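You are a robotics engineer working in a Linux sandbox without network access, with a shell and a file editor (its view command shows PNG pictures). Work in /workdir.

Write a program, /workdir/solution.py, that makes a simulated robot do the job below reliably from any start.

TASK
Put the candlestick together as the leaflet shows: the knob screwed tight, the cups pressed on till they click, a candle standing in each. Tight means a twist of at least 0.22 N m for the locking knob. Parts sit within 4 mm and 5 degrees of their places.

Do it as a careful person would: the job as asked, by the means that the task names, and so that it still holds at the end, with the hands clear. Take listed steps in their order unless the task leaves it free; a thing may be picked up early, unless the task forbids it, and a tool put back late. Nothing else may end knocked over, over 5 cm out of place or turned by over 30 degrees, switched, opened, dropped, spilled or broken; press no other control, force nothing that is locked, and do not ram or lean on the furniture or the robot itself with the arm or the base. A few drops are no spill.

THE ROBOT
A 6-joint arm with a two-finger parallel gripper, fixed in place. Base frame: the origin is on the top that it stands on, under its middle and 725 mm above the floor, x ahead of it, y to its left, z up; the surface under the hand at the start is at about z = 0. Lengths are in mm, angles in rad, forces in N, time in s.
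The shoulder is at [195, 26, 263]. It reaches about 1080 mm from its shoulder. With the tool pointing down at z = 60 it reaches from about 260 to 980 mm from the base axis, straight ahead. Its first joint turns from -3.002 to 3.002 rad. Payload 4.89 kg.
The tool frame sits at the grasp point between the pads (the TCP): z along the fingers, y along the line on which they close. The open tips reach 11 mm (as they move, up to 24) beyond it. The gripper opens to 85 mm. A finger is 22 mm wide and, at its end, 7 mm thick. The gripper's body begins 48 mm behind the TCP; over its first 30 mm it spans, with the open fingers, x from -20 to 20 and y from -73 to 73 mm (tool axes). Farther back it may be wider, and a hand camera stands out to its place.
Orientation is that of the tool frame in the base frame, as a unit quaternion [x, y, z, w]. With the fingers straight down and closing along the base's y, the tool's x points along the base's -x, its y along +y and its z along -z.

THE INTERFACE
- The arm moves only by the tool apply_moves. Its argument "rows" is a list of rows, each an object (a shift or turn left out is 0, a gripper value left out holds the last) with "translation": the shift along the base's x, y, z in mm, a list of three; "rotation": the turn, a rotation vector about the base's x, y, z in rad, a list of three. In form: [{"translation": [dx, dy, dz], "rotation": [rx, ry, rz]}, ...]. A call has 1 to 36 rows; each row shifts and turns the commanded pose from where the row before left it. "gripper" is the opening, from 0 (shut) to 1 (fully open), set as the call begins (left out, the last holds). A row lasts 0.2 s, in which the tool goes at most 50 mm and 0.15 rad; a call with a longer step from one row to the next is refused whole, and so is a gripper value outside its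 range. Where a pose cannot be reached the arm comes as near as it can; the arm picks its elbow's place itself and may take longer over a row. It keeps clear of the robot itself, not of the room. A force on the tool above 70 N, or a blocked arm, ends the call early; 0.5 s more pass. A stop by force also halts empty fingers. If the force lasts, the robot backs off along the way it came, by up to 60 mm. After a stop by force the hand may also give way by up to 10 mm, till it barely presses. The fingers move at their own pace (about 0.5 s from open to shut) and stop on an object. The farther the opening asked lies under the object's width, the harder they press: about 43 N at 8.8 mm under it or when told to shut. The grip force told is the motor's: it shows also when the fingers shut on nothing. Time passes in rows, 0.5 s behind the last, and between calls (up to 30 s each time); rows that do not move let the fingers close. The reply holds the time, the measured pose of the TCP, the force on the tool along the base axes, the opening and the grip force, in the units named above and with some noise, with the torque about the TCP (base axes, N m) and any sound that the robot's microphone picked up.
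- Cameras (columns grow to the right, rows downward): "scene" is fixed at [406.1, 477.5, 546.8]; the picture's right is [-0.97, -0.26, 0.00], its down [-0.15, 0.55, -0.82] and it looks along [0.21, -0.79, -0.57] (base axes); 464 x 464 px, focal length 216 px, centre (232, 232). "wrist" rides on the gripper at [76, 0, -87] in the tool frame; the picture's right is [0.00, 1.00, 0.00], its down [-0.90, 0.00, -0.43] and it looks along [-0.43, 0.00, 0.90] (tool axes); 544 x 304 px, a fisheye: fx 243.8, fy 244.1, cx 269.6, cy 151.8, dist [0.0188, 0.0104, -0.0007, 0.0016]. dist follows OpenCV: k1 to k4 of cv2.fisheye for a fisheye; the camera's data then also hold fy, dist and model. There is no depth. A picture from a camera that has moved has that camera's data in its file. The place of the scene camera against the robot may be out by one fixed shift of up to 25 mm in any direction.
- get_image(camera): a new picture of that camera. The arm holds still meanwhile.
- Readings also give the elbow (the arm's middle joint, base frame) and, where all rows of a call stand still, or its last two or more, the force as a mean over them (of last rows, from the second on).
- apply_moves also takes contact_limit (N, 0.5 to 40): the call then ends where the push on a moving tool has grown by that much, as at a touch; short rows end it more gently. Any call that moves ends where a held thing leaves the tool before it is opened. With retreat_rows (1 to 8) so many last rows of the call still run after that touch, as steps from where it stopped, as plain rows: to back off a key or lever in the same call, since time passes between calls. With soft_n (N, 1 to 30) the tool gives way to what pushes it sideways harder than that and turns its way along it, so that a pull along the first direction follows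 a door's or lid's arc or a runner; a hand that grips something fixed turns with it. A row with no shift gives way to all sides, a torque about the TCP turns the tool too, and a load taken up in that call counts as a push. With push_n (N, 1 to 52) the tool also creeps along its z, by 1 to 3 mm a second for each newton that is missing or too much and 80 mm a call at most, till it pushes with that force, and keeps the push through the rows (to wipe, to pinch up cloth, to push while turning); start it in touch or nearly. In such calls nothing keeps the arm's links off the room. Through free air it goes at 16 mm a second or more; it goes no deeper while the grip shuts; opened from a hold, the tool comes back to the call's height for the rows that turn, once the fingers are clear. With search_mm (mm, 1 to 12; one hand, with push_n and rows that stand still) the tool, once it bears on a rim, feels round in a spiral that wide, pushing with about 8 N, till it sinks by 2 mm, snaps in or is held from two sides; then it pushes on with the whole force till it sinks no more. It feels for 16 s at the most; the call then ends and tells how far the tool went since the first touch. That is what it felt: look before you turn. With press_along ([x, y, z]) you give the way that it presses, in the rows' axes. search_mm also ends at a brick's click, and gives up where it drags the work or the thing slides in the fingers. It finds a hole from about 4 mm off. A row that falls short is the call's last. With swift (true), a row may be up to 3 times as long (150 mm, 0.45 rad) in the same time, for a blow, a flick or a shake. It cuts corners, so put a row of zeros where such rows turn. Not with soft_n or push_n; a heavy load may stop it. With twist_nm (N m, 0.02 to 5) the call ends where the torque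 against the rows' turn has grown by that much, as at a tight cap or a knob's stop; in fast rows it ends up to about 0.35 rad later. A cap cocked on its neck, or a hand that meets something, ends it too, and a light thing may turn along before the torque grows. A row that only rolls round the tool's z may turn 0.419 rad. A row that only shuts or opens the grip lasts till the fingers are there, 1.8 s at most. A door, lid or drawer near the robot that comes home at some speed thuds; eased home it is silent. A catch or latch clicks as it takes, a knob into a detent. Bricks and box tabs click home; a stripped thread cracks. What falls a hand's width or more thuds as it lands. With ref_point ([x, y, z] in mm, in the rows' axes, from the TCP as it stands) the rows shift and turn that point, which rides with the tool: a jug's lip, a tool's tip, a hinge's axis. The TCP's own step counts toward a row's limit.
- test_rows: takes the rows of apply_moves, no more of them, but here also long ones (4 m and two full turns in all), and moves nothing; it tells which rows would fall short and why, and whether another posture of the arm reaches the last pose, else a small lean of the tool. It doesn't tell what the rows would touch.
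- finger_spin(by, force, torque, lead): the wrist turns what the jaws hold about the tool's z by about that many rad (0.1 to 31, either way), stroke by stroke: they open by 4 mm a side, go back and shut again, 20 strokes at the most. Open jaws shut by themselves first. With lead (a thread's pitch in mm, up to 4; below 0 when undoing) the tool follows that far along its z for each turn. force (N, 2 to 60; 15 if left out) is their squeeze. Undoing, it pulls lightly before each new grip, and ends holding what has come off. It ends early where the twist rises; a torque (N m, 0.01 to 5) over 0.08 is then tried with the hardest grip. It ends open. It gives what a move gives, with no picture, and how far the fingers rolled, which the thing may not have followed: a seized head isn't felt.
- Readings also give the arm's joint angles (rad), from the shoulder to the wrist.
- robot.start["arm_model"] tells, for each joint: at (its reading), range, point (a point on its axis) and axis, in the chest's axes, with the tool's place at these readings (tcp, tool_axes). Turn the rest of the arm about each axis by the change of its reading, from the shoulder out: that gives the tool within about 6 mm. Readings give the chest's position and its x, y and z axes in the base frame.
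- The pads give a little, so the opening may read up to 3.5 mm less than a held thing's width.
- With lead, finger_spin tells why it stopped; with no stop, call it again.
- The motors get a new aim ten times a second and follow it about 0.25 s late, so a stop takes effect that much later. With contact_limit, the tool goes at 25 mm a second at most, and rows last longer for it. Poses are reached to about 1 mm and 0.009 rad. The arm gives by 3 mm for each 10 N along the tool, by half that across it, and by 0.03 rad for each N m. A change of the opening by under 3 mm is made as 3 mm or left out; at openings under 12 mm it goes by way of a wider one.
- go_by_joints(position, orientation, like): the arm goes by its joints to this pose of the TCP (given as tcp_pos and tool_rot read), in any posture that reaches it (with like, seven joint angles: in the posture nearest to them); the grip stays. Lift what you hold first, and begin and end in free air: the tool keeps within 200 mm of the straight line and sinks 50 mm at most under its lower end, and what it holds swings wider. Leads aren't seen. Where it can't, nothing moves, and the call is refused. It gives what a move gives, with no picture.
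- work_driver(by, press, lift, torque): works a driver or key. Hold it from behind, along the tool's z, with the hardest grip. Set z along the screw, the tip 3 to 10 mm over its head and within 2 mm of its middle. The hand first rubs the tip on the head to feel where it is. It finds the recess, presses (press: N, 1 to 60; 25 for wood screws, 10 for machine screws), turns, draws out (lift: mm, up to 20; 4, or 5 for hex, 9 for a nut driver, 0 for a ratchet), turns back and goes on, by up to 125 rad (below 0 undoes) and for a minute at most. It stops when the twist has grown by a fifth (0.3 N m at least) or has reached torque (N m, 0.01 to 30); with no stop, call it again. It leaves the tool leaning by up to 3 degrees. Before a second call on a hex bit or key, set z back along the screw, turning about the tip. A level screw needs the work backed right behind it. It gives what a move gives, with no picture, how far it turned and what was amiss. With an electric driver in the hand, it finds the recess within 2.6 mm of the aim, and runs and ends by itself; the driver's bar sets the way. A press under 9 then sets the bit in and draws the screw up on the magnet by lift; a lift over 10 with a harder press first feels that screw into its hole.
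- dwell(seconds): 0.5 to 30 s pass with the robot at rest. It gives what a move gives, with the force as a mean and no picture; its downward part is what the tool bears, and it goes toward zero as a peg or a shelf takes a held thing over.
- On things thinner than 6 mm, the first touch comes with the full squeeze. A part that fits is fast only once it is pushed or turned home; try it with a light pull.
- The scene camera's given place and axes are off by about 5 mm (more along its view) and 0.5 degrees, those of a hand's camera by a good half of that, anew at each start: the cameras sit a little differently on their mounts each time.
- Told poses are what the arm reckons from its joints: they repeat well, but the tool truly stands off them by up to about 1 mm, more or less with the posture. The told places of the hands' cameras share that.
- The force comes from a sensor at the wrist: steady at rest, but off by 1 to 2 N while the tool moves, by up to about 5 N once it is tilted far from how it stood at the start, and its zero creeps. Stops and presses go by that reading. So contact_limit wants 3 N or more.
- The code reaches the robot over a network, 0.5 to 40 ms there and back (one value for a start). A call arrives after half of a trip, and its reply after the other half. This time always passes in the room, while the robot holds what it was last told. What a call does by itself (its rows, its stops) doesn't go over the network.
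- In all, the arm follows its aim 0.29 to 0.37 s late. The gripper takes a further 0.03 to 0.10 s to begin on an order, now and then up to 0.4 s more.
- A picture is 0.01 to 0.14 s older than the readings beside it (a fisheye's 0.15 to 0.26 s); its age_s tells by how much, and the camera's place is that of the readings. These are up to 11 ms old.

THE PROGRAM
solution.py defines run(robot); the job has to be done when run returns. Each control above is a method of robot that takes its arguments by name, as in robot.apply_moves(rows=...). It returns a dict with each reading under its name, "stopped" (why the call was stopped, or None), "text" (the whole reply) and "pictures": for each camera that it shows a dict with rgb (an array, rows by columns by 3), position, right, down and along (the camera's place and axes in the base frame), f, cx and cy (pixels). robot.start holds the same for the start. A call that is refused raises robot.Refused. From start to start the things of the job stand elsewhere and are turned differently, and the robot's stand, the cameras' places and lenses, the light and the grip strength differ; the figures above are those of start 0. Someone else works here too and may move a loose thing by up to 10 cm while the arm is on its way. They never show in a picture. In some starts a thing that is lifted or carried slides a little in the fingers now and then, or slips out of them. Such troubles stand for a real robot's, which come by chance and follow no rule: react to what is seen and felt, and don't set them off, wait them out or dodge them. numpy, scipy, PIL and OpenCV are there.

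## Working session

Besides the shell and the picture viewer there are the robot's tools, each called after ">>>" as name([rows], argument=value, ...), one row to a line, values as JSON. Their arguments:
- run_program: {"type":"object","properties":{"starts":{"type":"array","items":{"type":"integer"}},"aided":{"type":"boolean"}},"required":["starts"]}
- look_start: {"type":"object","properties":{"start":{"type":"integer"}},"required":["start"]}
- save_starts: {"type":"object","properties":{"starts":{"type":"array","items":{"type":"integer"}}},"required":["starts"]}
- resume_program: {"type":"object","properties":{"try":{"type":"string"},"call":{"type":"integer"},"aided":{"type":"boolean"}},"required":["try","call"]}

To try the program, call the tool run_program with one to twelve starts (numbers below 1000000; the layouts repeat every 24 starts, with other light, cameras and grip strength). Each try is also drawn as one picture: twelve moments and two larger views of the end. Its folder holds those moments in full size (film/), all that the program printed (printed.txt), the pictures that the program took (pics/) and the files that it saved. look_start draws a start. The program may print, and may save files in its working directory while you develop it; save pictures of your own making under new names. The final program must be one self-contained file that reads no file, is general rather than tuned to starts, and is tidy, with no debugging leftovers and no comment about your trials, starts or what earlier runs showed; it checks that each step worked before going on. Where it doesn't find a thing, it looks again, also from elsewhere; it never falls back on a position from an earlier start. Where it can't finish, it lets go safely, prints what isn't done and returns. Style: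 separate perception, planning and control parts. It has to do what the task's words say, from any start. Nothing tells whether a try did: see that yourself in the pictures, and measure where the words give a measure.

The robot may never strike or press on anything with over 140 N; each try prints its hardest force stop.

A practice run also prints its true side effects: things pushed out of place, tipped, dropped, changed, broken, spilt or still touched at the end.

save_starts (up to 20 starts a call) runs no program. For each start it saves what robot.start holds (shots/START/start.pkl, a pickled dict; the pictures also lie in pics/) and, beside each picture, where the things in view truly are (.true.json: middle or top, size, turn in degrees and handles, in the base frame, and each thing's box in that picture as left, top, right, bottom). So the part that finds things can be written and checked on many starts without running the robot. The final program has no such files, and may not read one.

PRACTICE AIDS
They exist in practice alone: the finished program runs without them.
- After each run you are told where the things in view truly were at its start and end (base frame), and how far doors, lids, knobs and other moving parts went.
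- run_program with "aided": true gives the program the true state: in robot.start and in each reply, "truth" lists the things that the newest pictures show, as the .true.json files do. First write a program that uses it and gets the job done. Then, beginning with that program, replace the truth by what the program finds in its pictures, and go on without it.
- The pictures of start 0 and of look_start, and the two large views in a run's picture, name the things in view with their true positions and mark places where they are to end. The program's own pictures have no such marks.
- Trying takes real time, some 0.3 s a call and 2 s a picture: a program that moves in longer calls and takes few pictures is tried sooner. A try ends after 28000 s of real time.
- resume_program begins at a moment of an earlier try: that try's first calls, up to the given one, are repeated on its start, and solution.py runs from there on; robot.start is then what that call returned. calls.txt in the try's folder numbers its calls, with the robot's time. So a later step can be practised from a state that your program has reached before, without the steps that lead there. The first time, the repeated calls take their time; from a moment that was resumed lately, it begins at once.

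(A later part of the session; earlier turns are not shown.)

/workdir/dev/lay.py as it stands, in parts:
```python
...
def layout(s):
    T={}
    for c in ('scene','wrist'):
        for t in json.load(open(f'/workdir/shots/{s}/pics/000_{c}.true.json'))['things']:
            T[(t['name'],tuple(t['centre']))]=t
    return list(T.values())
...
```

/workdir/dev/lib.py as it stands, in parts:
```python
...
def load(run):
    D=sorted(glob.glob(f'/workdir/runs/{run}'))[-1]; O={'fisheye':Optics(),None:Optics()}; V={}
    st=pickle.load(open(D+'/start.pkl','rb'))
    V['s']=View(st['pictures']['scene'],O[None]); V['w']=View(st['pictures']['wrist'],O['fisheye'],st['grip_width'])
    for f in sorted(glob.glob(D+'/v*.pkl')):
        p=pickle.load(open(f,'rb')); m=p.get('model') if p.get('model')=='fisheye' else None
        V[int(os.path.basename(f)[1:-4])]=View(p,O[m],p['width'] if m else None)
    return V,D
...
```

```bash
cd /workdir; cat src/d_chart.py src/e_kin.py src/f_hand.py dev/harness.py dev/mk.sh dev/lib.py dev/x4.py
```

```text
# ======================================================================================
# Perception: the table from above
# ======================================================================================

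def resting(shape, place, yaw=0.0, tilt=0.0, height=0.0):
    """The pose of a shape that is rolled by tilt, has its middle over a place and its underside at a height."""
    rotation = turn(yaw * UP) @ turn(tilt * EX)
    middle = rotation @ shape.middle
    return frame(rotation, (place[0] - middle[0], place[1] - middle[1], height - (shape.corners @ rotation[2]).min()))


class Chart:
    """Maps of each colour at chosen heights over the table, merged from several views."""

    CELL = 5.0
    X, Y = np.meshgrid(np.arange(-350.0, 1150, CELL), np.arange(-1150.0, 600, CELL))

    def __init__(self, views, covered=()):
        self.views = views
        self.masks = [view.in_frame(np.dstack(np.indices(view.rgb.shape[:2])[::-1])).astype(np.float32)
                      for view in views]
        for view, mask in zip(views, self.masks):
            view.cover(mask, view.own_parts)
        self._sights = {}
        self.cover(covered)

    def cover(self, solids):
        """Leave known solids out of all that is looked for from now on."""
        self._layers = {}
        for view, mask in zip(self.views, self.masks):
            view.cover(mask, solids)

    def _sight(self, z):
        """For each view: where the cells at this height show, and how sharply."""
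        if z not in self._sights:
            points = np.dstack([self.X, self.Y, np.full_like(self.X, z)])
            self._sights[z] = [(view.project(points).astype(np.float32),
                                np.minimum(500 / np.linalg.norm(points - view.eye, axis=2), 1.3).astype(np.float32) ** 3)
                               for view in self.views]
        return self._sights[z]

    def layer(self, colour, z):
        if (colour, z) not in self._layers:
            total, weight = 0.0, 0.05
            for view, mask, (pixels, sharpness) in zip(self.views, self.masks, self._sight(z)):
                seen = cv2.remap(mask, pixels, None, cv2.INTER_NEAREST) * sharpness
                total, weight = total + seen * cv2.remap(view.colour(colour), pixels, None, cv2.INTER_LINEAR), weight + seen
            self._layers[colour, z] = (total / weight) ** 2
        return self._layers[colour, z]

    def _match(self, shape, pose):
        """For each cell: how well the shape's colour fills the shape there and ends at its sides."""
        gap = max(1, round(0.07 * shape.reach / self.CELL))
        offsets = self.CELL * np.arange(-(shape.reach // self.CELL + 3 * gap + 1), shape.reach // self.CELL + 3 * gap + 2)
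        x, y = np.meshgrid(offsets, offsets)
        low, top = (f(carry(pose, shape.corners)[:, 2]) for f in (np.min, np.max))
        scores = []
        for z in 4 * np.round(np.arange(top - 5, low + min(8, (top - low) / 3), -max(12, (top - low) / 5)) / 4):
            inner = shape.distance(carry(inverse(pose), np.dstack([x, y, np.full_like(x, z)]))) < self.CELL / 3
            near, far = (cv2.dilate(inner.astype(np.uint8), cv2.getStructuringElement(cv2.MORPH_ELLIPSE, (k, k)))
                         for k in (2 * gap + 1, 6 * gap + 1))
            if inner.any():
                kernel = inner / inner.sum() - (far - near) / float((far - near).sum())
                scores.append((inner.sum() ** 0.5, cv2.filter2D(self.layer(shape.colour, z), -1, kernel.astype(np.float32))))
        return sum(weight * score for weight, score in scores) / sum(weight for weight, _ in scores)

    def spot(self, shape, tilt=0.0, height=0.0, least=0.2):
        """(score, pose) of the places where the shape seems to rest in this way, best first."""
        period = shape.period if tilt == 0 else 2 * np.pi
        yaws = np.arange(0, max(period, 1e-3), max(deg(5), 5 / shape.reach))
        best, which = np.full(self.X.shape, -1.0), np.zeros(self.X.shape)
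        for yaw in yaws:
            score = self._match(shape, resting(shape, (0, 0), yaw, tilt, height))
            which[score > best] = yaw
            best = np.maximum(best, score)
        peaks = zip(*np.nonzero((best == maximum_filter(best, 9)) & (best > least)))
        return sorted(((float(best[at]), resting(shape, (self.X[at], self.Y[at]), which[at], tilt, height))
                       for at in peaks), key=lambda found: -found[0])


def find_leaflet(chart):
    """The pose in which the leaflet's sheet covers the most paper and its margin the least, or None."""
    foot, top = np.array([-97.0, 0, 0]), np.array([53.0, 0, 262])
    steps = np.r_[-0.07, np.linspace(0.05, 0.95, 6), 1.07]
    across, up = (a.reshape(-1, 1) for a in np.meshgrid(steps, steps))
    points = foot + up * (top - foot) + (across - 0.5) * 420 * EY
    points[up[:, 0] < 0] = points[up[:, 0] < 0] * [1, 1, 0] - 10 * EX
    inner = ((np.abs(across - 0.5) < 0.5) & (np.abs(up - 0.5) < 0.5))[:, 0]
    papers = [cv2.morphologyEx(view.colour('paper'), cv2.MORPH_CLOSE, np.ones((5, 5))) for view in chart.views]

    def scores(places):
        cosine, sine = np.cos(places[:, 2:]), np.sin(places[:, 2:])
        world = np.dstack([places[:, :1] + cosine * points[:, 0] - sine * points[:, 1],
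                           places[:, 1:2] + sine * points[:, 0] + cosine * points[:, 1], 0 * sine + points[:, 2]])
        total = 0.0
        for view, mask, paper in zip(chart.views, chart.masks, papers):
            values = sample(np.dstack([(paper - 0.3) * mask, paper * mask]), view.project(world))
            total = total + values[:, inner, 0].mean(1) - 0.6 * values[:, ~inner, 1].mean(1)
        return total

    random = np.random.default_rng(0)
    odds = chart.layer('paper', 128).ravel().astype(float) + 1e-9
    cells = random.choice(odds.size, 4000, p=odds / odds.sum())
    places = np.c_[chart.X.ravel()[cells], chart.Y.ravel()[cells], random.uniform(-np.pi, np.pi, len(cells))]
    for spread in (60, 40, 25, 15, 8, 4):
        best = places[np.argsort(-scores(places))[:spread]]
        places = np.vstack([best, np.repeat(best, 900 // spread, axis=0)])
        places[spread:] += random.normal(0, spread, (len(places) - spread, 3)) * [1, 1, 0.004]
    x, y, yaw = places[scores(places).argmax()]
    return upright(x, y, 0, yaw) if scores(places).max() > 0.15 else None


# ======================================================================================
# Planning: the arm's reach and its ways through the air
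# ======================================================================================

SHOULDER = np.array([60.0, 0.0, 263.0])
UPPER_ARM, FOREARM, WRIST_LINK, TOOL_LENGTH = 425.0, 392.0, 100.0, 242.0
WRIST_SIDE, WRIST_WIDTH = 134.0, 127.0      # tool and forearm lie in two planes beside the first axis
ROLL_LIMIT = 3.0
TOOL_DOWN = np.diag([-1.0, 1.0, -1.0])


class Posture:
    """How the arm stands for each of the given tool poses."""

    def __init__(self, poses):
        axis = poses[..., :3, 2]
        self.wrist = poses[..., :3, 3] - TOOL_LENGTH * axis
        self.swing = self.swing_for(self.wrist)
        ahead = np.stack([np.cos(self.swing), np.sin(self.swing), 0 * self.swing], axis=-1)
        left = np.cross(UP, ahead)
        link = unit(np.cross(axis, left))
        self.pitch = np.arctan2(-link[..., 2], (link * ahead).sum(-1))
        self.bank = np.arcsin(np.clip((axis * left).sum(-1), -1, 1))
        self.roll = np.arctan2((poses[..., :3, 1] * link).sum(-1), -(poses[..., :3, 0] * link).sum(-1))
        middle = self.wrist - WRIST_LINK * link
        self.housings = np.stack([self.wrist, middle, middle - WRIST_WIDTH * left], axis=-2)
        self.span = np.hypot(((middle - SHOULDER) * ahead).sum(-1), middle[..., 2] - SHOULDER[2])
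        self.radius = np.linalg.norm((self.wrist - SHOULDER)[..., :2], axis=-1)
        self.reachable = ((self.span < UPPER_ARM + FOREARM - 6) & (self.span > 135) & (self.radius > WRIST_SIDE + 40)
                          & (np.abs(self.roll) < ROLL_LIMIT) & (np.abs(self.bank) < 1.15))

    @staticmethod
    def swing_for(wrist):
        offset = wrist - SHOULDER
        radius = np.maximum(np.hypot(offset[..., 0], offset[..., 1]), WRIST_SIDE)
        return np.arctan2(offset[..., 1], offset[..., 0]) - np.arcsin(WRIST_SIDE / radius)


def glide(start, goal, step=48.0):
    """Tool poses, a row apart, on a line that bends round the robot and turns the wrist evenly."""
    ends = Posture(np.array([start, goal]))
    share = np.linspace(0, 1, 200)[:, None]
    wrist = (1 - share) * ends.wrist[0] + share * ends.wrist[1]
    outward = (wrist - SHOULDER) * [1, 1, 0]
    lack = min(*ends.radius, 340.0) - np.linalg.norm(outward, axis=1, keepdims=True)
    wrist += unit(outward) * np.maximum(lack, 0)
    angles = np.c_[ends.pitch, ends.bank, -ends.roll]
    rotations = (Rotation.from_rotvec(Posture.swing_for(wrist)[:, None] * UP)
                 * Rotation.from_euler('YXZ', (1 - share) * angles[0] + share * angles[1]))
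    axes = rotations.as_matrix() @ TOOL_DOWN
    places = wrist + TOOL_LENGTH * axes[:, :, 2]
    effort = np.r_[0, np.cumsum(np.maximum(np.linalg.norm(np.diff(places, axis=0), axis=1) / step,
                                           (rotations[1:] * rotations[:-1].inv()).magnitude() / 0.14))]
    marks = np.linspace(0, effort[-1], int(effort[-1] * 1.06) + 2)[1:-1]
    return [frame(axes[k], places[k]) for k in np.searchsorted(effort, marks)] + [goal]


# ======================================================================================
# Control: the hand
# ======================================================================================

STILL = {'translation': [0.0, 0.0, 0.0]}
FULL_OPENING = 85.0


def rows_through(poses, step=49.5):
    """Rows that lead from the first pose through the others in straight lines."""
    rows = []
    for start, goal in zip(poses, poses[1:]):
        shift = goal[:3, 3] - start[:3, 3]
        vector = turn_vector(goal[:3, :3] @ start[:3, :3].T)
        count = int(max(1, np.ceil(norm(shift) / step), np.ceil(norm(vector) / 0.148)))
        rows += [{'translation': (shift / count).tolist(), 'rotation': (vector / count).tolist()}] * count
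    return rows


class Hand:
    """The robot's hand: moves to absolute poses, grips, feels and takes pictures."""

    def __init__(self, robot):
        self.robot = robot
        self.reading = robot.start
        self.optics = Optics()
        self.settled = False

    @property
    def pose(self):
        return frame(Rotation.from_quat(self.reading['tool_rot']).as_matrix(), self.reading['tcp_pos'])

    @property
    def width(self):
        return float(self.reading['grip_width'])

    @property
    def force(self):
        return np.array(self.reading['force'], float)

    def call(self, name, **arguments):
        self.reading = getattr(self.robot, name)(**arguments)
        self.settled = False
        return self.reading

    def move(self, *goals, step=49.5, settle=0, opening=None, **options):
        """Go through the poses in straight lines; False if the move was cut short."""
        rows = rows_through([self.pose, *goals], step) + [STILL] * settle
        if opening is not None:
            options['gripper'] = float(np.clip(opening / FULL_OPENING, 0, 1))
        for first in range(0, len(rows), 36):
            self.call('apply_moves', rows=rows[first:first + 36], **options)
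            if self.reading['stopped']:
                return False
        self.settled = settle >= 2
        return not goals or norm(self.pose[:3, 3] - goals[-1][:3, 3]) < 15

    def grip(self, opening):
        self.move(settle=2, opening=opening)
        return self.width

    def look(self):
        if not self.settled:
            self.move(settle=2)
        return View(self.robot.get_image(camera='wrist')['pictures']['wrist'], self.optics, self.width)


import pickle as _pk
np.set_printoptions(precision=2,suppress=True,linewidth=200)
class Spy:
    """dev only: logs calls and saves pictures"""
    def __init__(s,robot,verbose=True):
        s.r=robot; s.start=robot.start; s.Refused=robot.Refused; s.n=0; s.last=robot.start; s.truth=robot.start.get('truth'); s.verbose=verbose
        s.log=open('log.txt','w')
        _pk.dump(dict(robot.start),open('start.pkl','wb'))
    def __getattr__(s,name):
        def f(**kw):
            s.n+=1
            r=getattr(s.r,name)(**kw)
            if r.get('truth') is not None: s.truth=r['truth']
            if name=='get_image':
                _pk.dump(dict(r['pictures'][kw['camera']],width=s.last['grip_width'],tcp=s.last['tcp_pos'],rot=s.last['tool_rot'],truth=r.get('truth')),open(f'v{s.n:03d}.pkl','wb'))
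                s.log.write(f'[{s.n}] picture {kw["camera"]}\n')
            elif name=='test_rows': s.log.write(f'[{s.n}] test {r["text"]}\n')
            else:
                s.last=r
                skip=('time','tcp_pos','tool_rot','force:','torque','grip_','joint','elbow','chest')
                extra=' | '.join(l for l in r['text'].split('\n') if not l.startswith(skip))
                o={k:v for k,v in kw.items() if k!='rows'}
                s.log.write(f"[{s.n}] t={r['time']} {name} {len(kw.get('rows',[]))} {o} p={r['tcp_pos']} F={r['force']} M={r['torque']} w={r['grip_width']} g={r['grip_force']} stopped={r['stopped']} {extra}\n")
            s.log.flush()
            return r
        return f
    def say(s,*a):
        s.log.write('   # '+' '.join(str(x) for x in a)+'\n'); s.log.flush()
    def things(s,name): return [t for t in s.truth if name in t['name']]
#!/bin/bash
cd /workdir; cat src/[a-z]_*.py dev/harness.py "$@" > solution.py
import sys,pickle,time,glob,json,os
for _f in sorted(glob.glob('/workdir/src/[a-z]_*.py')): exec(compile(open(_f).read(),_f,'exec'))
sys.path.insert(0,'/workdir/dev')
from mont import mont
from lay import layout
np.set_printoptions(precision=2,suppress=True,linewidth=200)
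def load(run):
    D=sorted(glob.glob(f'/workdir/runs/{run}'))[-1]; O={'fisheye':Optics(),None:Optics()}; V={}
    st=pickle.load(open(D+'/start.pkl','rb'))
    V['s']=View(st['pictures']['scene'],O[None]); V['w']=View(st['pictures']['wrist'],O['fisheye'],st['grip_width'])
    for f in sorted(glob.glob(D+'/v*.pkl')):
        p=pickle.load(open(f,'rb')); m=p.get('model') if p.get('model')=='fisheye' else None
        V[int(os.path.basename(f)[1:-4])]=View(p,O[m],p['width'] if m else None)
    return V,D
def draw(v,items,others=(),h=60,size=440,c=None):
    c=v.project(carry(items[0][1],items[0][0].middle)) if c is None else c
    x0,y0=int(c[0])-h,int(c[1])-h; sc=size/(2*h)
    im=cv2.warpAffine(v.rgb[...,::-1].copy(),np.array([[sc,0,-x0*sc],[0,sc,-y0*sc]]),(size,size),flags=cv2.INTER_CUBIC)
    for shape,pose in items:
        e=Edges(v,shape,pose,others)
        for u,o in zip((e.pixels-[x0,y0])*sc,e.outline): cv2.circle(im,(int(u[0]*16),int(u[1]*16)),18,(0,255,0) if o else (255,0,255),-1,cv2.LINE_AA,4)
    return im[::-1,::-1].copy()
def d6(a,b):
    d=inverse(a)@b; return np.r_[d[:3,3],np.degrees(turn_vector(d[:3,:3]))]
def viewpoint(target,heading,lean,dist):
    R=pointing_down(heading,lean); cam=frame(R)@CAMERA_MOUNT
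    return frame(R,np.array(target)-dist*cam[:3,2]-cam[:3,3])
def over(hand,goal,z=190):
    a=hand.pose; a[2,3]=max(z,a[2,3]); b=goal.copy(); b[2,3]=max(z,goal[2,3])
    return [a]+glide(a,b)+[goal]
def run(robot):
    r=Spy(robot); hand=Hand(r); say=r.say
    seen={}
    def note():
        for t in r.truth:
            for k in list(seen):
                if k[0]==t['name'] and norm(np.array(k[1])-t['centre'])<8: del seen[k]
            seen[(t['name'],tuple(t['centre']))]=t
    def get(n): return [t for t in seen.values() if t['name']==n]
    def go(goal,z=190,**k):
        if not Posture(goal).reachable: say('unreachable',goal[:3,3]); return False
        path=over(hand,goal,z); rows=rows_through([hand.pose]+path)
        t=r.test_rows(rows=rows_through([hand.pose]+path[::2]+[goal],400)[:36]) if False else None
        ok=hand.move(*path,settle=2,**k); say('miss',hand.pose[:3,3]-goal[:3,3]); hand.look(); note(); return ok
    note(); p=hand.pose[:3,3]; q=float(Posture(hand.pose).swing)
    for h in (0.75,-0.75): go(frame(pointing_down(q+h,-0.15),(p[0],p[1],400)),opening=14)
    r.get_image(camera='scene'); note()
    foot=np.array(get('candlestick foot')[0]['centre']); A=np.mean([t['centre'] for t in get('candlestick arm')],0); C=np.mean([t['centre'] for t in get('taper candle')],0)
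    h=bearing(C-A)+np.pi/2
    for c in (C,A,foot):
        q=bearing(c-SHOULDER)-0.3
        hh=h if abs(wrap(h-q))<2.2 else h+np.pi
        c=c+(unit((p-c)*[1,1,0])*80); c=SHOULDER*[1,1,0]+unit((c-SHOULDER)*[1,1,0])*np.clip(norm((c-SHOULDER)[:2]),330,700)
        go(viewpoint(np.r_[c[:2],0],hh,-0.3,420),330)
    foot=np.array(get('candlestick foot')[0]['centre']); q=bearing(foot-SHOULDER)-0.3
    for hh,l in ((q-1.6,-0.3),(q,0.35),(q+1.6,0.0)): go(viewpoint(np.r_[foot[:2],90],hh,l,170),170)
    for t in get('locking knob')+sorted(get('candle cup'),key=lambda t:bearing(np.array(t['centre'])-SHOULDER)):
        c=np.array(t['centre'],float); q=bearing(c-SHOULDER); rad=norm((c-SHOULDER)[:2])
        if rad<260: goal=frame(pointing_down(q,-0.45),np.r_[c[:2],150]+level(q)*max(55,190-rad))
        elif rad>820: goal=frame(pointing_down(q,0.3),np.r_[c[:2],130]-level(q)*30)
        else: goal=frame(pointing_down(q-0.3),np.r_[c[:2],150])
        go(goal,170,opening=45)
        if t['tilt']>5:
            for hh in (q-1.8,q+1.3): go(viewpoint(c,hh,0.05,230),170)
    _pk.dump(list(seen.values()),open('truth.pkl','wb'))
```

View /workdir/start0/pics/000_scene.png

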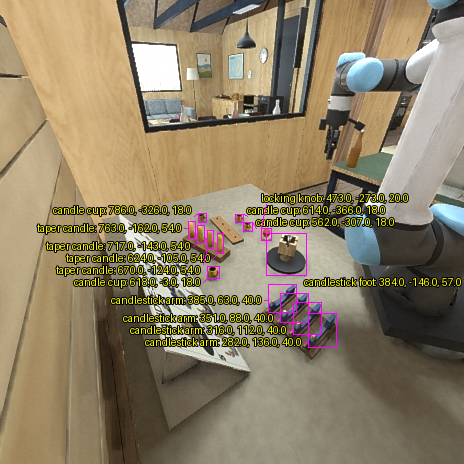

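```bash
cd /workdir; cat dev/lay.py dev/t9.py dev/par.sh dev/lg.sh; python3 - <<'E'
import sys
sys.path.insert(0,'dev')
from lay import layout
import numpy as np
for s in (0,):
    for t in layout(s): print(t)
E
```

```text
import json,pickle,numpy as np
def layout(s):
    T={}
    for c in ('scene','wrist'):
        for t in json.load(open(f'/workdir/shots/{s}/pics/000_{c}.true.json'))['things']:
            T[(t['name'],tuple(t['centre']))]=t
    return list(T.values())
if __name__=='__main__':
  for s in range(24):
    T=layout(s); st=pickle.load(open(f'shots/{s}/start.pkl','rb'))
    g=lambda n:[t for t in T if n in t['name']]
    f=lambda L:' '.join(f"({t['centre'][0]:.0f},{t['centre'][1]:.0f})"+(f"T{t['tilt']}" if t['tilt']>3 else '') for t in L)
    m=lambda L:(f"{len(L)}@({np.mean([t['centre'][0] for t in L]):.0f},{np.mean([t['centre'][1] for t in L]):.0f})y{L[0]['yaw']:.0f}" if L else '-')
    print(s,'tcp',[round(x) for x in st['tcp_pos']],'F',f(g('foot')),'A',m(g(' arm')),'C',m(g('taper')),'K',f(g('knob')),'cups',f(g('cup')),'cam',np.round(st['pictures']['scene']['position']).astype(int).tolist(), {t['name'] for t in T}-{'candlestick foot','candlestick arm','taper candle','candle cup','locking knob'} or '')
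from lib import *
def nearest(views,p,solids,n=3):
    vs=[v for v in views if v.sees(p[None],solids)[0]]
    return sorted(vs,key=lambda v:norm(v.eye-p))[:n]
for run in sys.argv[1:]:
    V,D=load(run); T=pickle.load(open(D+'/truth.pkl','rb'))
    O=V[2].optics; O.error,O.cast,foot,leaf=pickle.load(open(D+'/cal.pkl','rb'))
    W=[V[k] for k in (2,4,7,9,11,13,15,17)]; S=STAND+[(LEAFLET,leaf),(FOOT,foot)]; ch=Chart(W,S); print(run)
    for name,shape,h,n in (('candlestick arm',ARM,12,6),('taper candle',CANDLE,6,6),('locking knob',KNOB,0,2),('candle cup',CUP,0,6)):
        out=[]; t0=time.time()
        for s,p in ch.spot(shape,height=h,least=0.2)[:n+(3 if shape is CUP else 0)]:
            m=carry(p,shape.middle); vs=nearest(W,m,S)
            if not vs: continue
            G=[p,turned(p,np.pi*UP,m)] if shape is ARM else [p,shifted(p,14*UP)] if shape is CUP else [p]
            f=best_fit(shape,G,vs,[6,6,.3,0,0,.1*(shape is ARM)],S,windows=(5,3,2)); m=carry(f.pose,shape.middle)
            e=min([t for t in T if t['name']==name],key=lambda t:norm(m[:2]-t['centre'][:2]))
            out.append(f"{s:.2f} q{f.quality:.2f} e{norm(m-e['centre']):.0f}"+(f"/{(np.degrees(bearing(f.pose[:3,0]))-e['yaw']+180)%360-180:.0f}" if shape is ARM else '')+('T' if e['tilt'] else ''))
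        print(f'  {name[-4:]} {time.time()-t0:.0f}s',' | '.join(out))
#!/bin/bash
cd /workdir/dev; (python $1 011_start1 011_start4 011_start10 012_start0 012_start3 012_start5 > /tmp/o1 2>&1 &  python $1 012_start6 012_start8 012_start12 012_start20 012_start22 > /tmp/o2 2>&1; wait); cat /tmp/o1 /tmp/o2
#!/bin/bash
D=$(ls -d /workdir/runs/${1}* | tail -1)
cat $D/log.txt | sed "s/apply_moves/mv/; s/stopped=None//; s/the force on the tool changed by as much as was asked; the commanded pose now lies on the row's line, as far along as the tool got/touch/g; s/mean force: /mf/" | grep -v 'picture wrist' | grep -v -E "mv [0-9]+ \{\} p.*(g=[-0-9.]+ *(mf\[[^]]*\])?)$" | cut -c1-${2:-330}
{'name': 'candlestick foot', 'centre': [384.0, -146.0, 57.0], 'size': [144.0, 144.0, 115.0], 'yaw': 83.0, 'tilt': 0, 'foot_top_z': [0.0, 115.0], 'box': [384, 109, 459, 187]}
{'name': 'candlestick arm', 'centre': [282.0, 136.0, 40.0], 'size': [109.0, 10.0, 56.0], 'yaw': 55.0, 'tilt': 0, 'foot_top_z': [12.0, 68.0], 'box': [505, 92, 536, 130]}
{'name': 'taper candle', 'centre': [624.0, -105.0, 54.0], 'size': [20.0, 20.0, 96.0], 'yaw': -22.0, 'tilt': 0, 'foot_top_z': [6.0, 102.0]}
{'name': 'candlestick arm', 'centre': [316.0, 112.0, 40.0], 'size': [109.0, 10.0, 56.0], 'yaw': 55.0, 'tilt': 0, 'foot_top_z': [12.0, 68.0], 'box': [496, 106, 527, 143]}
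{'name': 'taper candle', 'centre': [670.0, -124.0, 54.0], 'size': [20.0, 20.0, 96.0], 'yaw': -22.0, 'tilt': 0, 'foot_top_z': [6.0, 102.0]}
{'name': 'candlestick arm', 'centre': [351.0, 88.0, 40.0], 'size': [109.0, 10.0, 56.0], 'yaw': 55.0, 'tilt': 0, 'foot_top_z': [12.0, 68.0], 'box': [486, 119, 517, 156]}
{'name': 'taper candle', 'centre': [717.0, -143.0, 54.0], 'size': [20.0, 20.0, 96.0], 'yaw': -22.0, 'tilt': 0, 'foot_top_z': [6.0, 102.0]}
{'name': 'candlestick arm', 'centre': [385.0, 63.0, 40.0], 'size': [109.0, 10.0, 56.0], 'yaw': 55.0, 'tilt': 0, 'foot_top_z': [12.0, 68.0], 'box': [476, 133, 506, 171]}
{'name': 'taper candle', 'centre': [763.0, -162.0, 54.0], 'size': [20.0, 20.0, 96.0], 'yaw': -22.0, 'tilt': 0, 'foot_top_z': [6.0, 102.0], 'box': [369, 272, 376, 280]}
{'name': 'candle cup', 'centre': [618.0, -3.0, 18.0], 'size': [40.0, 40.0, 35.0], 'yaw': 161.0, 'tilt': 0, 'foot_top_z': [0.0, 35.0], 'box': [430, 221, 445, 239]}
{'name': 'candle cup', 'centre': [562.0, -307.0, 18.0], 'size': [40.0, 40.0, 35.0], 'yaw': -136.0, 'tilt': 0, 'foot_top_z': [0.0, 35.0], 'box': [324, 214, 343, 233]}
{'name': 'candle cup', 'centre': [786.0, -326.0, 18.0], 'size': [40.0, 40.0, 35.0], 'yaw': -59.0, 'tilt': 0, 'foot_top_z': [0.0, 35.0], 'box': [306, 275, 321, 289]}
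{'name': 'candle cup', 'centre': [614.0, -366.0, 18.0], 'size': [40.0, 40.0, 35.0], 'yaw': 138.0, 'tilt': 0, 'foot_top_z': [0.0, 35.0], 'box': [296, 232, 314, 250]}
{'name': 'locking knob', 'centre': [473.0, -273.0, 20.0], 'size': [46.0, 46.0, 39.0], 'yaw': 139.0, 'tilt': 0, 'foot_top_z': [0.0, 39.0], 'box': [342, 175, 364, 199]}
```

```bash
cd /workdir; python3 dev/lay.py; cat runs/010_start9/log.txt | cut -c1-260 | tail -40
```

```text
0 tcp [283, -443, 318] F (384,-146) A 4@(334,100)y55 C 4@(694,-134)y-22 K (473,-273) cups (618,-3) (562,-307) (786,-326) (614,-366) cam [406, 478, 547] 
1 tcp [351, -270, 320] F (267,-587) A 4@(244,-790)y176 C 4@(142,-312)y116 K (108,-953) cups (321,-244)T107 (167,-142) (378,-231) (390,-301) (274,-332) cam [393, -643, 696] {'candle holder', 'cup holder'}
2 tcp [398, -222, 325] F (530,-298) A 4@(786,-193)y-120 C 4@(311,-326)y171 K (695,-428) cups (168,-428) (578,-131) (453,-160) (298,-422) (290,-215) cam [68, -492, 542] {'candle holder', 'cup holder'}
3 tcp [218, -497, 271] F (361,-387) A 4@(344,-145)y2 C 4@(373,-644)y-71 K (202,-351) cups (171,-676) (241,-690) (181,-519) (180,-772) (262,-656) cam [395, -497, 535] {'candle holder', 'cup holder'}
4 tcp [413, -158, 260] F (290,-300) A 4@(354,-75)y-18 C 4@(353,-533)y-90 K (129,-449) cups (305,-480)T92 (426,-664) (87,-360) (197,-726) cam [61, -638, 540] {'arm holder', 'leaflet'}
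5 tcp [163, -555, 364] F (292,-449) A 4@(293,-194)y-6 C 4@(377,-656)y-92 K (330,-5) cups (272,-765) (98,-570) (118,-468) (189,-821)T51 (233,-692) cam [396, -645, 695] {'candle holder', 'cup holder'}
6 tcp [475, -38, 328] F (599,138) A 4@(746,314)y-12 C 4@(416,-104)y-147 K (477,236) cups (317,71)T108 (236,-143) (430,117) (432,-240) cam [232, 630, 706] {'candle holder', 'leaflet'}
7 tcp [600, -203, 340] F (327,-365) A 4@(344,-150)y-16 C 4@(403,-624)y-89 K (155,-391) cups (107,-605) (89,-348) (184,-758) (370,-764) cam [66, -640, 541] {'arm holder', 'leaflet'}
8 tcp [549, -145, 324] F (606,-289) A 4@(802,-265)y-116 C 4@(361,-371)y163 K (449,-97) cups (460,-181) (138,-258) (540,-410) (536,-156) (290,-215) cam [399, 475, 550] {'arm holder', 'cup holder'}
9 tcp [581, 62, 319] F (525,-45) A 4@(831,-292)y-125 C 4@(342,-340)y174 K (569,-295) cups (650,-321) (219,-139) (119,-298) (196,-440) cam [404, -632, 701] 
10 tcp [446, -136, 345] F (310,-170) A 4@(382,161)y33 C 4@(726,-185)y-48 K (253,245) cups (719,-358)T67 (624,-211)T51 (557,-163) (751,-83) (624,-272) cam [232, -480, 547] {'candle holder', 'cup holder'}
11 tcp [461, 31, 286] F (550,-272) A 4@(754,-216)y-114 C 4@(356,-315)y-170 K (462,-42) cups (335,-105) (578,-386) (535,-155) (242,-414) (290,-215) cam [69, -639, 705] {'cup holder'}
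12 tcp [449, -245, 275] F (197,-582) A 4@(227,-812)y166 C 4@(180,-298)y82 K (351,-464) cups (366,-264) (82,-242) (188,-135) (346,-387) (286,-306) cam [222, -640, 697] {'candle holder', 'cup holder'}
13 tcp [514, -279, 322] F (533,-2) A 4@(297,141)y19 C 4@(752,-206)y-20 K (456,199) cups (606,-336) (411,-192) (486,-218) (579,-149) (646,-269) cam [222, 477, 706] {'candle holder', 'cup holder'}
14 tcp [86, -453, 308] F (150,-425) A 4@(341,-200)y-11 C 4@(345,-578)y-104 K (204,-298) cups (248,-820) (132,-705) (196,-549) (182,-818) (213,-656) cam [388, -639, 539] {'candle holder', 'cup holder'}
15 tcp [435, -52, 301] F (554,-349) A 4@(790,-305)y-110 C 4@(183,-347)y178 K (536,-182) cups (420,-193) (92,-450) (253,-188) (382,-351) (240,-265) cam [227, -634, 700] {'cup holder'}
16 tcp [388, -200, 327] F (312,-255) A 4@(416,-57)y3 C 4@(387,-544)y-106 K (154,-250) cups (226,-722) (214,-419) (446,-400) (149,-557) cam [61, -492, 698] {'arm holder', 'leaflet'}
17 tcp [411, -471, 332] F (220,-399) A 4@(301,-182)y-35 C 4@(314,-685)y-100 K (40,-459) cups (416,-588) (242,-517) (76,-531) (112,-741) cam [67, -496, 540] {'candle holder', 'leaflet'}
18 tcp [475, -232, 320] F (521,-259) A 4@(748,-408)y-70 C 4@(240,-395)y180 K (519,-402) cups (244,-473) (255,-323) (384,-225) (380,-454) (240,-265) cam [404, -635, 699] {'candle holder', 'cup holder'}
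19 tcp [336, -304, 313] F (532,-257) A 4@(814,-180)y-52 C 4@(282,-369)y-161 K (504,-68) cups (512,-136) (176,-206) (112,-281) (457,-397) (300,-228) cam [402, -633, 700] {'candle holder', 'cup holder'}
20 tcp [299, -536, 355] F (605,-97) A 4@(812,-190)y-102 C 4@(314,-354)y163 K (539,-233) cups (146,-361) (525,-303) (145,-277) (462,-297) cam [400, -495, 695] {'candle holder', 'leaflet'}
21 tcp [-34, -560, 285] F (347,-346) A 4@(359,-72)y17 C 4@(353,-622)y-82 K (207,-196) cups (461,-740) (125,-299) (491,-656) (177,-480) (174,-589) cam [58, -500, 696] {'cup holder'}
22 tcp [222, -454, 363] F (617,-121) A 4@(810,-367)y-93 C 4@(286,-384)y164 K (577,-363) cups (439,-357) (119,-261) (299,-119) (372,-157) (290,-215) cam [402, -631, 702] {'candle holder', 'cup holder'}
23 tcp [471, -304, 316] F (265,-399) A 4@(401,-180)y-29 C 4@(388,-682)y-92 K (299,-521) cups (197,-558) (198,-636) (177,-728) (435,-852) cam [65, -503, 699] {'arm holder', 'leaflet'}
[89] t=265.1 apply_moves 21 {} p=[518.9, 64.7, 175.7] F=[0.4, -0.3, 0.1] M=[0.06, 0.06, 0.03] w=38.1 g=29.7 stopped=None mean force: [0.68, -0.21, 0.02]
[90] picture wrist
   # cup 0.3472222222222222 [-1.43 -1.12  0.26  0.16 -0.31 -0.  ]
   # arm 0.8092105263157895 [-2.12  0.06  0.03  0.06  0.33 -0.37] [520.7   63.74 113.35]
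[91] t=266.0 apply_moves 1 {} p=[519.8, 63.5, 147.3] F=[0.9, 0.7, 0.0] M=[-0.09, 0.11, 0.01] w=38.1 g=29.9 stopped=None 
[92] t=267.4 apply_moves 6 {'contact_limit': 4} p=[520.0, 63.6, 142.8] F=[1.1, -0.3, 2.4] M=[-0.02, 0.13, 0.01] w=38.1 g=29.6 stopped=stopped in row 4: the force on the tool changed by as much as was asked; the commanded pose now lies on the row's line, as far
[93] t=270.9 apply_moves 2 {'push_n': 22, 'search_mm': 2} p=[521.2, 62.5, 134.4] F=[1.2, -0.4, 3.4] M=[-0.06, 0.13, -0.02] w=37.8 g=30.0 stopped=stopped in row 2: it sank and bears again, or is held from two sides; the commanded pose is now the measured one me
[94] t=272.0 apply_moves 2 {} p=[521.3, 62.5, 134.6] F=[1.2, -0.5, 3.9] M=[-0.05, 0.1, -0.01] w=37.8 g=29.6 stopped=None mean force: [1.09, -0.5, 3.6]
[95] picture wrist
   # end [ 1.06 -0.52 -9.15]
[96] t=273.0 apply_moves 2 {'gripper': 0.5294117647058824} p=[521.6, 62.5, 133.5] F=[1.1, -0.6, 0.5] M=[0.09, 0.13, 0.0] w=45.1 g=0.0 stopped=None mean force: [1.11, -0.44, 0.9]
[97] t=274.5 apply_moves 4 {} p=[521.6, 62.4, 183.3] F=[0.5, -0.1, -0.4] M=[0.01, 0.05, -0.01] w=45.1 g=0.1 stopped=None mean force: [0.32, 0.3, 0.25]
[98] picture wrist
   # cup on 0.8155339805825242 [ -0.34   1.21 -11.02] [{'name': 'candle cup', 'centre': [634.0, -41.0, 120.0], 'size': [40.0, 40.0, 35.0], 'yaw': -61.0, 'tilt': 0, 'foot_top_z': [103.0, 138.0]}, {'name': 'candle cup', 'centre': [520.0, 64.0, 121.0], 'size': [4
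[99] t=282.4 apply_moves 36 {'gripper': 0.5294117647058824} p=[415.6, -345.9, 174.6] F=[0.7, 0.1, 0.3] M=[-0.01, 0.09, 0.03] w=45.1 g=0.1 stopped=None 
[100] t=283.6 apply_moves 3 {'gripper': 0.5294117647058824} p=[415.9, -345.2, 140.3] F=[0.7, -0.1, 0.5] M=[0.01, 0.09, 0.01] w=45.1 g=0.0 stopped=None mean force: [0.78, -0.5, 0.01]
[101] picture wrist
   # candle 1.0 [ 415.89 -347.19    6.  ]
[102] t=284.9 apply_moves 3 {} p=[414.1, -345.8, 71.4] F=[1.2, -0.4, 0.0] M=[0.04, 0.17, 0.01] w=45.1 g=0.1 stopped=None 
[103] t=286.4 apply_moves 2 {'gripper': 0.09411764705882353} p=[414.2, -345.8, 71.6] F=[1.6, -0.6, 0.4] M=[0.06, 0.18, 0.02] w=19.8 g=29.4 stopped=None mean force: [1.44, -0.49, 0.3]
[104] picture wrist
   # candle 0.0 [0. 0. 0. 0. 0. 0.] [ 1.96 -0.85 65.39]
[105] t=294.2 apply_moves 36 {} p=[510.4, 30.2, 258.5] F=[0.2, 0.1, 0.6] M=[-0.01, 0.01, -0.01] w=19.8 g=29.8 stopped=None 
[106] t=296.1 apply_moves 6 {} p=[519.8, 65.9, 237.4] F=[0.7, 0.0, 0.1] M=[0.01, 0.1, 0.01] w=19.8 g=29.4 stopped=None mean force: [0.92, 0.09, 0.07]
[107] picture wrist
   # candle 1.0 [-0.87 -0.22  0.19  0.11  0.46 -0.  ]
   # cup 0.7346938775510204 [ 0.45 -0.68  0.02  0.1   0.07 -0.  ]
[108] t=297.0 apply_moves 1 {} p=[522.3, 65.3, 207.1] F=[1.3, 0.1, 0.1] M=[-0.02, 0.18, 0.01] w=19.8 g=29.7 stopped=None 
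[109] t=298.9 apply_moves 6 {'contact_limit': 4} p=[522.2, 65.5, 183.3] F=[0.3, -0.1, 2.9] M=[0.01, 0.0, 0.0] w=19.8 g=29.8 stopped=stopped in row 6: the force on the tool changed by as much as was asked; the commanded pose now lies on the row's line, as far a
[110] t=299.9 apply_moves 2 {} p=[522.1, 65.5, 183.3] F=[0.2, 0.0, 2.3] M=[-0.03, 0.01, 0.0] w=19.8 g=29.5 stopped=None mean force: [0.32, -0.29, 2.44]
[111] picture wrist
   # end [-0.   -0.66 15.43]
[112] t=317.2 apply_moves 2 {'push_n': 10, 'search_mm': 2} p=[524.0, 66.1, 182.5] F=[-0.8, -0.4, 8.2] M=[-0.2, 0.19, -0.03] w=19.8 g=29.9 stopped=None mean force: [0.32, 0.51, 8.0] | the tool went since the first touch: [1.7, 0.6, -0.3]
[113] t=318.2 apply_moves 2 {} p=[524.3, 66.1, 182.5] F=[0.3, -0.4, 8.2] M=[-0.19, 0.11, -0.01] w=19.8 g=29.7 stopped=None mean force: [-0.24, -0.48, 8.16]
[114] picture wrist
   # end [ 1.92  0.05 15.12]
[115] t=320.3 apply_moves 2 {'gripper': 0.5294117647058824} p=[524.7, 66.0, 183.3] F=[0.3, 0.3, 0.3] M=[-0.06, 0.03, 0.0] w=45.4 g=0.1 stopped=None mean force: [0.35, 0.08, 0.2]
[116] t=321.8 apply_moves 4 {} p=[524.2, 66.2, 249.8] F=[0.5, -0.5, -0.4] M=[0.07, 0.06, -0.03] w=45.4 g=0.1 stopped=None mean force: [-0.05, -0.44, 0.37]
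[117] picture wrist
   # [{'name': 'taper candle', 'centre': [522.0, 64.0, 166.0], 'size': [20.0, 20.0, 96.0], 'yaw': 81.0, 'tilt': 0, 'foot_top_z': [118.0, 214.0]}, {'name': 'candle cup', 'centre': [634.0, -41.0, 120.0], 'size': [40.0, 40.0, 35.0], 'yaw': -61.0, 'tilt': 0, 'foot
```

```bash
cd /workdir; cat dev/x1.py dev/x3.py | cut -c1-240; ls view pics | head -60
```

```text
def viewpoint(target,heading,lean,dist):
    R=pointing_down(heading,lean); cam=frame(R)@CAMERA_MOUNT
    return frame(R,np.array(target)-dist*cam[:3,2]-cam[:3,3])
def over(hand,goal,z=190):
    a=hand.aim.copy(); a[2,3]=max(z,a[2,3]); b=goal.copy(); b[2,3]=max(z,goal[2,3])
    h0=bearing(-a[:3,0]); h1=bearing(-b[:3,0]); q0=bearing(a[:3,3]-[60,0,0])-.3; q1=bearing(b[:3,3]-[60,0,0])-.3
    hm=((q0+wrap(h0-q0))+(q1+wrap(h1-q1)))/2
    return a,frame(pointing_down(hm),(a[:3,3]+b[:3,3])/2),b,goal
def d6(a,b):
    d=inverse(a)@b; return np.r_[d[:3,3],np.degrees(turn_vector(d[:3,:3]))]
def run(robot):
    r=Spy(robot); hand=Hand(r); say=r.say
    T0=r.truth
    t=r.things('foot')[0]
    hand.move(*over(hand,viewpoint(np.r_[t['centre'][:2],90],0,0,170)),settle=2); hand.look(); t=r.things('foot')[0]
    foot=upright(*t['centre'][:2],0,deg(t['yaw'])); V=[]
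    for h,l in ((0,0),(-2.2,0.3),(1.8,-0.3),(0,0.5)):
        hand.move(*over(hand,viewpoint(foot[:3,3]+[0,0,90],h,l,160),140),settle=2); V.append(hand.look())
    f=fit_shape(FOOT,foot,V,[5,5,1,0,0,.1],windows=(6,4,3,2,1.5,1.5),calibrate=True); foot=f.pose
    say('foot',f.share,foot[:3,3],hand.optics.error[:3,3],turn_vector(hand.optics.error[:3,:3]))
    for k,t in enumerate([t for t in T0 if t['name']=='candlestick arm']):
        yaw=deg(t['yaw']); P=upright(*t['centre'][:2],ARM_IN_RACK,yaw)@frame(None,(-65,0,0))
        rack=(Block(120,170,22),upright(*t['centre'][:2],0,yaw))
        G=frame(pointing_down(0),(45,0,94.5))
        hand.move(*over(hand,shifted(P@G,60*UP)),settle=2,opening=28); v=hand.look()
        f=fit_shape(ARM,P,[v],[3,3,.2,.01,0,.1],[rack],axes=P[:3,:3]); say('arm',f.share,d6(P,f.pose)); P=f.pose
        hand.move(P@G,step=25,settle=1); hand.grip(0); v=hand.look()
        H=inverse(v.tool)@P
        f=fit_shape(ARM,P,[v],[1,1,.2,.01,0,.02],[rack],axes=P[:3,:3]); say('gripped',f.share,d6(P,f.pose)); H=inverse(v.tool)@f.pose; say('H',d6(inverse(G),H))
        slot=foot@upright(0,0,0,k*np.pi/2)
        hand.move(*over(hand,shifted(slot@inverse(H),48*UP)),settle=2)
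        for it in range(3):
            v=hand.look()
            f=fit_shape(FOOT,foot,[v],[2,2,.1,0,0,.03],[(ARM,v.tool@H)]); say('foot',f.share,d6(foot,f.pose)); foot=f.pose
            f=fit_shape(ARM,v.tool@H,[v],[1,.5,.5,.01,.01,.01],axes=slot[:3,:3],pivot=(45,0,90)); H2=inverse(v.tool)@f.pose; say('held',f.share,f.count,d6(H,H2))
            slot=foot@upright(0,0,0,k*np.pi/2)
            err=d6(slot@frame(None,(24,0,70+48)),v.tool@H2@frame(None,(24,0,70))); say('err',err)
            if it==2 or np.abs(err[:2]).max()<0.2: break
            goal=shifted(slot@inverse(H2),48*UP)
            hand.move(goal@inverse(v.tool)@hand.aim,settle=2)
        ok=hand.move(shifted(hand.aim,-52*UP),step=5,contact_limit=6,settle=0)
        v=hand.look(); say('end',d6(slot,v.tool@H2))
        hand.grip(28); hand.move(shifted(hand.aim,60*UP),settle=2); v=hand.look()
        f=fit_shape(ARM,slot,[v],[2,2,2,.05,.05,.05],[(FOOT,foot)],axes=slot[:3,:3]); say('placed',f.share,d6(slot,f.pose),[x for x in r.things('arm') if x['centre'][2]>60])
    t=[t for t in T0 if 'knob' in t['name']][0]; P=upright(*t['centre'][:2])
    hand.move(*over(hand,frame(pointing_down(0),P[:3,3]+[0,0,80])),settle=2,opening=55); v=hand.look()
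    f=fit_shape(KNOB,P,[v],[3,3,0,0,0,0]); P=f.pose; say('knob',f.share,P[:3,3])
    hand.move(frame(pointing_down(0),P[:3,3]+[0,0,36]),settle=1); hand.grip(20); v=hand.look()
    f=fit_shape(KNOB,P,[v],[2,2,.2,0,0,0]); H=inverse(v.tool)@f.pose; say('knob',f.share,d6(P,f.pose),H[:3,3])
    hand.move(*over(hand,frame(pointing_down(0),foot[:3,3]+[0,0,36+125])),settle=2); v=hand.look()
    f=fit_shape(KNOB,v.tool@H,[v],[1,1,1,0.02,0.02,0]); say('knob',f.share,d6(v.tool@H,f.pose),f.pose[:3,3]-foot[:3,3])
    hand.move(shifted(hand.aim,-25*UP),step=3,contact_limit=6); hand.look()
    for k in range(3):
        hand.call('finger_spin',by=12,force=20,torque=0.3,lead=1.25); hand.look(); say(r.things('knob'))
def run(robot):
    r=Spy(robot); hand=Hand(r); say=r.say
    hand.optics.error=frame(turn([-0.0008,-0.0034,0.0017]),[0.65,-0.08,-3.6])
    hand.call('apply_moves',rows=[STILL]*2,push_n=12,search_mm=2)
    hand.grip(28); hand.move(shifted(hand.aim,60*UP),settle=2); v=hand.look()
    foot=fit_shape(FOOT,upright(524.3,-44.9,0,deg(2)),[v],[2,2,.1,0,0,.03]).pose
    P=upright(568.3,-295.15)
    hand.move(*over(hand,frame(pointing_down(0),P[:3,3]+[0,0,36])),settle=1,opening=55); hand.grip(20); v=hand.look()
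    f=fit_shape(KNOB,P,[v],[2,2,.2,0,0,0]); H=inverse(v.tool)@f.pose; say('knob',f.share,d6(P,f.pose),H[:3,3])
    hand.move(*over(hand,frame(pointing_down(2.2),foot[:3,3]+[0,0,36+120])),settle=0)
    hand.move(shifted(hand.aim,-15*UP),step=5,contact_limit=6)
    for k in range(9):
        rows=[dict(translation=[0,0,-1.25*0.41/6.283],rotation=[0,0,-0.41])]*12
        hand.call('apply_moves',rows=rows,twist_nm=0.08)
        say(hand.reading['joint angles'],hand.reading['force'],hand.reading['torque'],hand.reading['tcp_pos'])
        stop=hand.reading['stopped']
        hand.grip(44)
        if stop: break
        hand.call('apply_moves',rows=[dict(rotation=[0,0,0.41])]*12)
        if k%3==0: hand.look(); say(r.things('knob'),r.things('foot'))
        hand.grip(20)
    hand.look(); say(r.things('knob'),r.things('foot'))
    hand.call('finger_spin',by=6,force=20,torque=0.3,lead=1.25); hand.look(); say(r.things('knob'),r.things('foot'))
    hand.move(shifted(hand.aim,60*UP),settle=2,opening=60); v=hand.look()
    foot=fit_shape(FOOT,foot,[v],[2,2,.1,0,0,.03],[(KNOB,shifted(foot,102*UP))]).pose
    cups=[(650,-321),(196,-440),(219,-139)]
    for k,c in enumerate(cups[:2]):
        P=upright(*c); h=0 if k==0 else -1.2
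        hand.move(*over(hand,frame(pointing_down(h),P[:3,3]+[0,0,80])),settle=2,opening=45); v=hand.look()
        f=fit_shape(CUP,P,[v],[3,3,0,0,0,0]); P=f.pose; say('cup',f.share,P[:3,3])
        hand.move(frame(pointing_down(h),P[:3,3]+[0,0,40.5]),settle=1); hand.grip(14); v=hand.look()
        f=fit_shape(CUP,P,[v],[2,2,.2,0,0,0]); H=inverse(v.tool)@f.pose; say('cup',f.share,d6(P,f.pose),H[:3,3])
        slot=foot@upright(0,0,0,k*np.pi/2); peg=carry(slot,[110,0,114])
        hand.move(*over(hand,frame(pointing_down(0.7),peg+[0,0,40+32]),210),settle=2); v=hand.look()
        f=fit_shape(CUP,v.tool@H,[v],[1,1,1,0.02,0.02,0]); say('cup',f.share,d6(v.tool@H,f.pose)); cup=f.pose
        f=fit_shape(ARM,slot,[v],[1,1,.5,.02,.02,.03],[(CUP,cup),(FOOT,foot),(KNOB,shifted(foot,102*UP))],axes=slot[:3,:3],pivot=(24,0,80)); peg=carry(f.pose,[110,0,114]); say('arm',f.share,d6(slot,f.pose),peg)
        hand.move(shifted(hand.aim,peg+4*UP-cup[:3,3]))
        hand.move(shifted(hand.aim,-18*UP),step=3,contact_limit=4)
        if k==0:
            for n in (6,10,14,18,24):
                hand.call('apply_moves',rows=[STILL]*5,push_n=n); v=hand.look(); say(r.things('foot'),[t for t in r.things('cup') if t['centre'][2]>60])
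                if 'click' in hand.reading['text']: break
        else:
            hand.call('apply_moves',rows=[STILL]*2,push_n=22,search_mm=2)
        v=hand.look(); say('end',(v.tool@H)[:3,3]-peg)
        hand.grip(45); hand.move(shifted(hand.aim,50*UP),settle=2); v=hand.look()
        f=fit_shape(CUP,frame(None,peg-12*UP),[v],[2,2,2,0.02,0.02,0]); say('cup on',f.share,f.pose[:3,3]-peg,[t for t in r.things('cup') if t['centre'][2]>60]); cup=f.pose
    P=upright(417,-347,6); h=deg(-6); rack=(Block(200,60,28),upright(342,-340,0,h))
    hand.move(*over(hand,frame(pointing_down(h+np.pi-0.7),P[:3,3]+[0,0,135]),210),settle=2,opening=45); v=hand.look()
    f=fit_shape(CANDLE,P,[v],[3,3,0,0.02,0.02,0],[rack]); P=f.pose; say('candle',f.share,P[:3,3])
    hand.move(frame(hand.aim[:3,:3],P[:3,3]+[0,0,66]),settle=1); hand.grip(8); v=hand.look()
    f=fit_shape(CANDLE,P,[v],[2,2,.2,0.02,0.02,0],[rack]); H=inverse(v.tool)@f.pose; say('candle',f.share,d6(P,f.pose),H[:3,3])
    hand.move(*over(hand,frame(pointing_down(0.7),cup[:3,3]+[0,0,35+66+35]),260),settle=2); v=hand.look()
    f=fit_shape(CANDLE,v.tool@H,[v],[1,1,1,0.03,0.03,0]); say('candle',f.share,d6(v.tool@H,f.pose)); c=f.pose
    f=fit_shape(CUP,cup,[v],[2,2,.3,0.01,0.01,0],[(CANDLE,c)]); say('cup',f.share,d6(cup,f.pose)); cup=f.pose
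    hand.move(shifted(hand.aim,cup[:3,3]+39*UP-c[:3,3]))
    hand.move(shifted(hand.aim,-30*UP),step=5,contact_limit=4); v=hand.look(); say('end',(v.tool@inverse(v.tool)@v.tool@H)[:3,3]-cup[:3,3])
    hand.call('apply_moves',rows=[STILL]*2,push_n=10,search_mm=2); v=hand.look(); say('end',(v.tool@H)[:3,3]-cup[:3,3])
    hand.grip(45); hand.move(shifted(hand.aim,70*UP),settle=2); v=hand.look(); say([t for t in r.things('candle') if t['centre'][2]>100])
pics:

view:
a.png
b.png
c.png
sc0.png
sc12.png
wr0.png
wr12.png
```

```bash
cd /workdir; cat dev/vw.py dev/mont.py; cd dev; python3 - <<'E'
from lib import *
V,D=load('011_start10')
ks=[k for k in V if k not in('s','w')]
print(ks)
ims=[V[k].rgb[::-1,::-1,::-1] for k in ks if V[k].fisheye][:16]
ims=[cv2.resize(i,(408,228)) for i in ims]
while len(ims)%4: ims.append(0*ims[0])
cv2.imwrite('../view/a.png',np.vstack([np.hstack(ims[i:i+4]) for i in range(0,len(ims),4)]))
E
```

```text
import sys,pickle,glob,cv2,numpy as np
sys.path.insert(0,'/workdir/dev')
from mont import mont
# usage: vw.py run cols scale x0 y0 x1 y1 n...
run=glob.glob(f'/workdir/runs/{sys.argv[1]}*')[0]; cols,sc=int(sys.argv[2]),float(sys.argv[3]); x0,y0,x1,y1=map(int,sys.argv[4:8])
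mont([np.ascontiguousarray(pickle.load(open(f'{run}/v{int(n):03d}.pkl','rb'))['rgb'][y0:y1,x0:x1,::-1][::-1,::-1]) for n in sys.argv[8:]],cols,'/workdir/view/a.png',sc,sys.argv[8:])
import cv2, numpy as np, sys
def mont(files, cols, out, scale=1, labels=None):
    ims=[cv2.imread(f) if isinstance(f,str) else f for f in files]
    ims=[cv2.resize(i,None,fx=scale,fy=scale,interpolation=cv2.INTER_CUBIC) for i in ims]
    h=max(i.shape[0] for i in ims); w=max(i.shape[1] for i in ims)
    rows=(len(ims)+cols-1)//cols
    M=np.zeros((rows*h,cols*w,3),np.uint8)
    for k,i in enumerate(ims):
        r,c=divmod(k,cols); M[r*h:r*h+i.shape[0],c*w:c*w+i.shape[1]]=i
        if labels: cv2.putText(M,str(labels[k]),(c*w+4,r*h+16),0,0.55,(0,255,255),2)
    cv2.imwrite(out,M)
if __name__=='__main__':
    mont(sys.argv[4:],int(sys.argv[1]),sys.argv[3],float(sys.argv[2]),[f.split('/')[-1][:3] for f in sys.argv[4:]])
[2, 4, 5, 7, 9, 11, 13, 15, 17, 19, 21, 23, 25, 27, 29, 31, 33]
```

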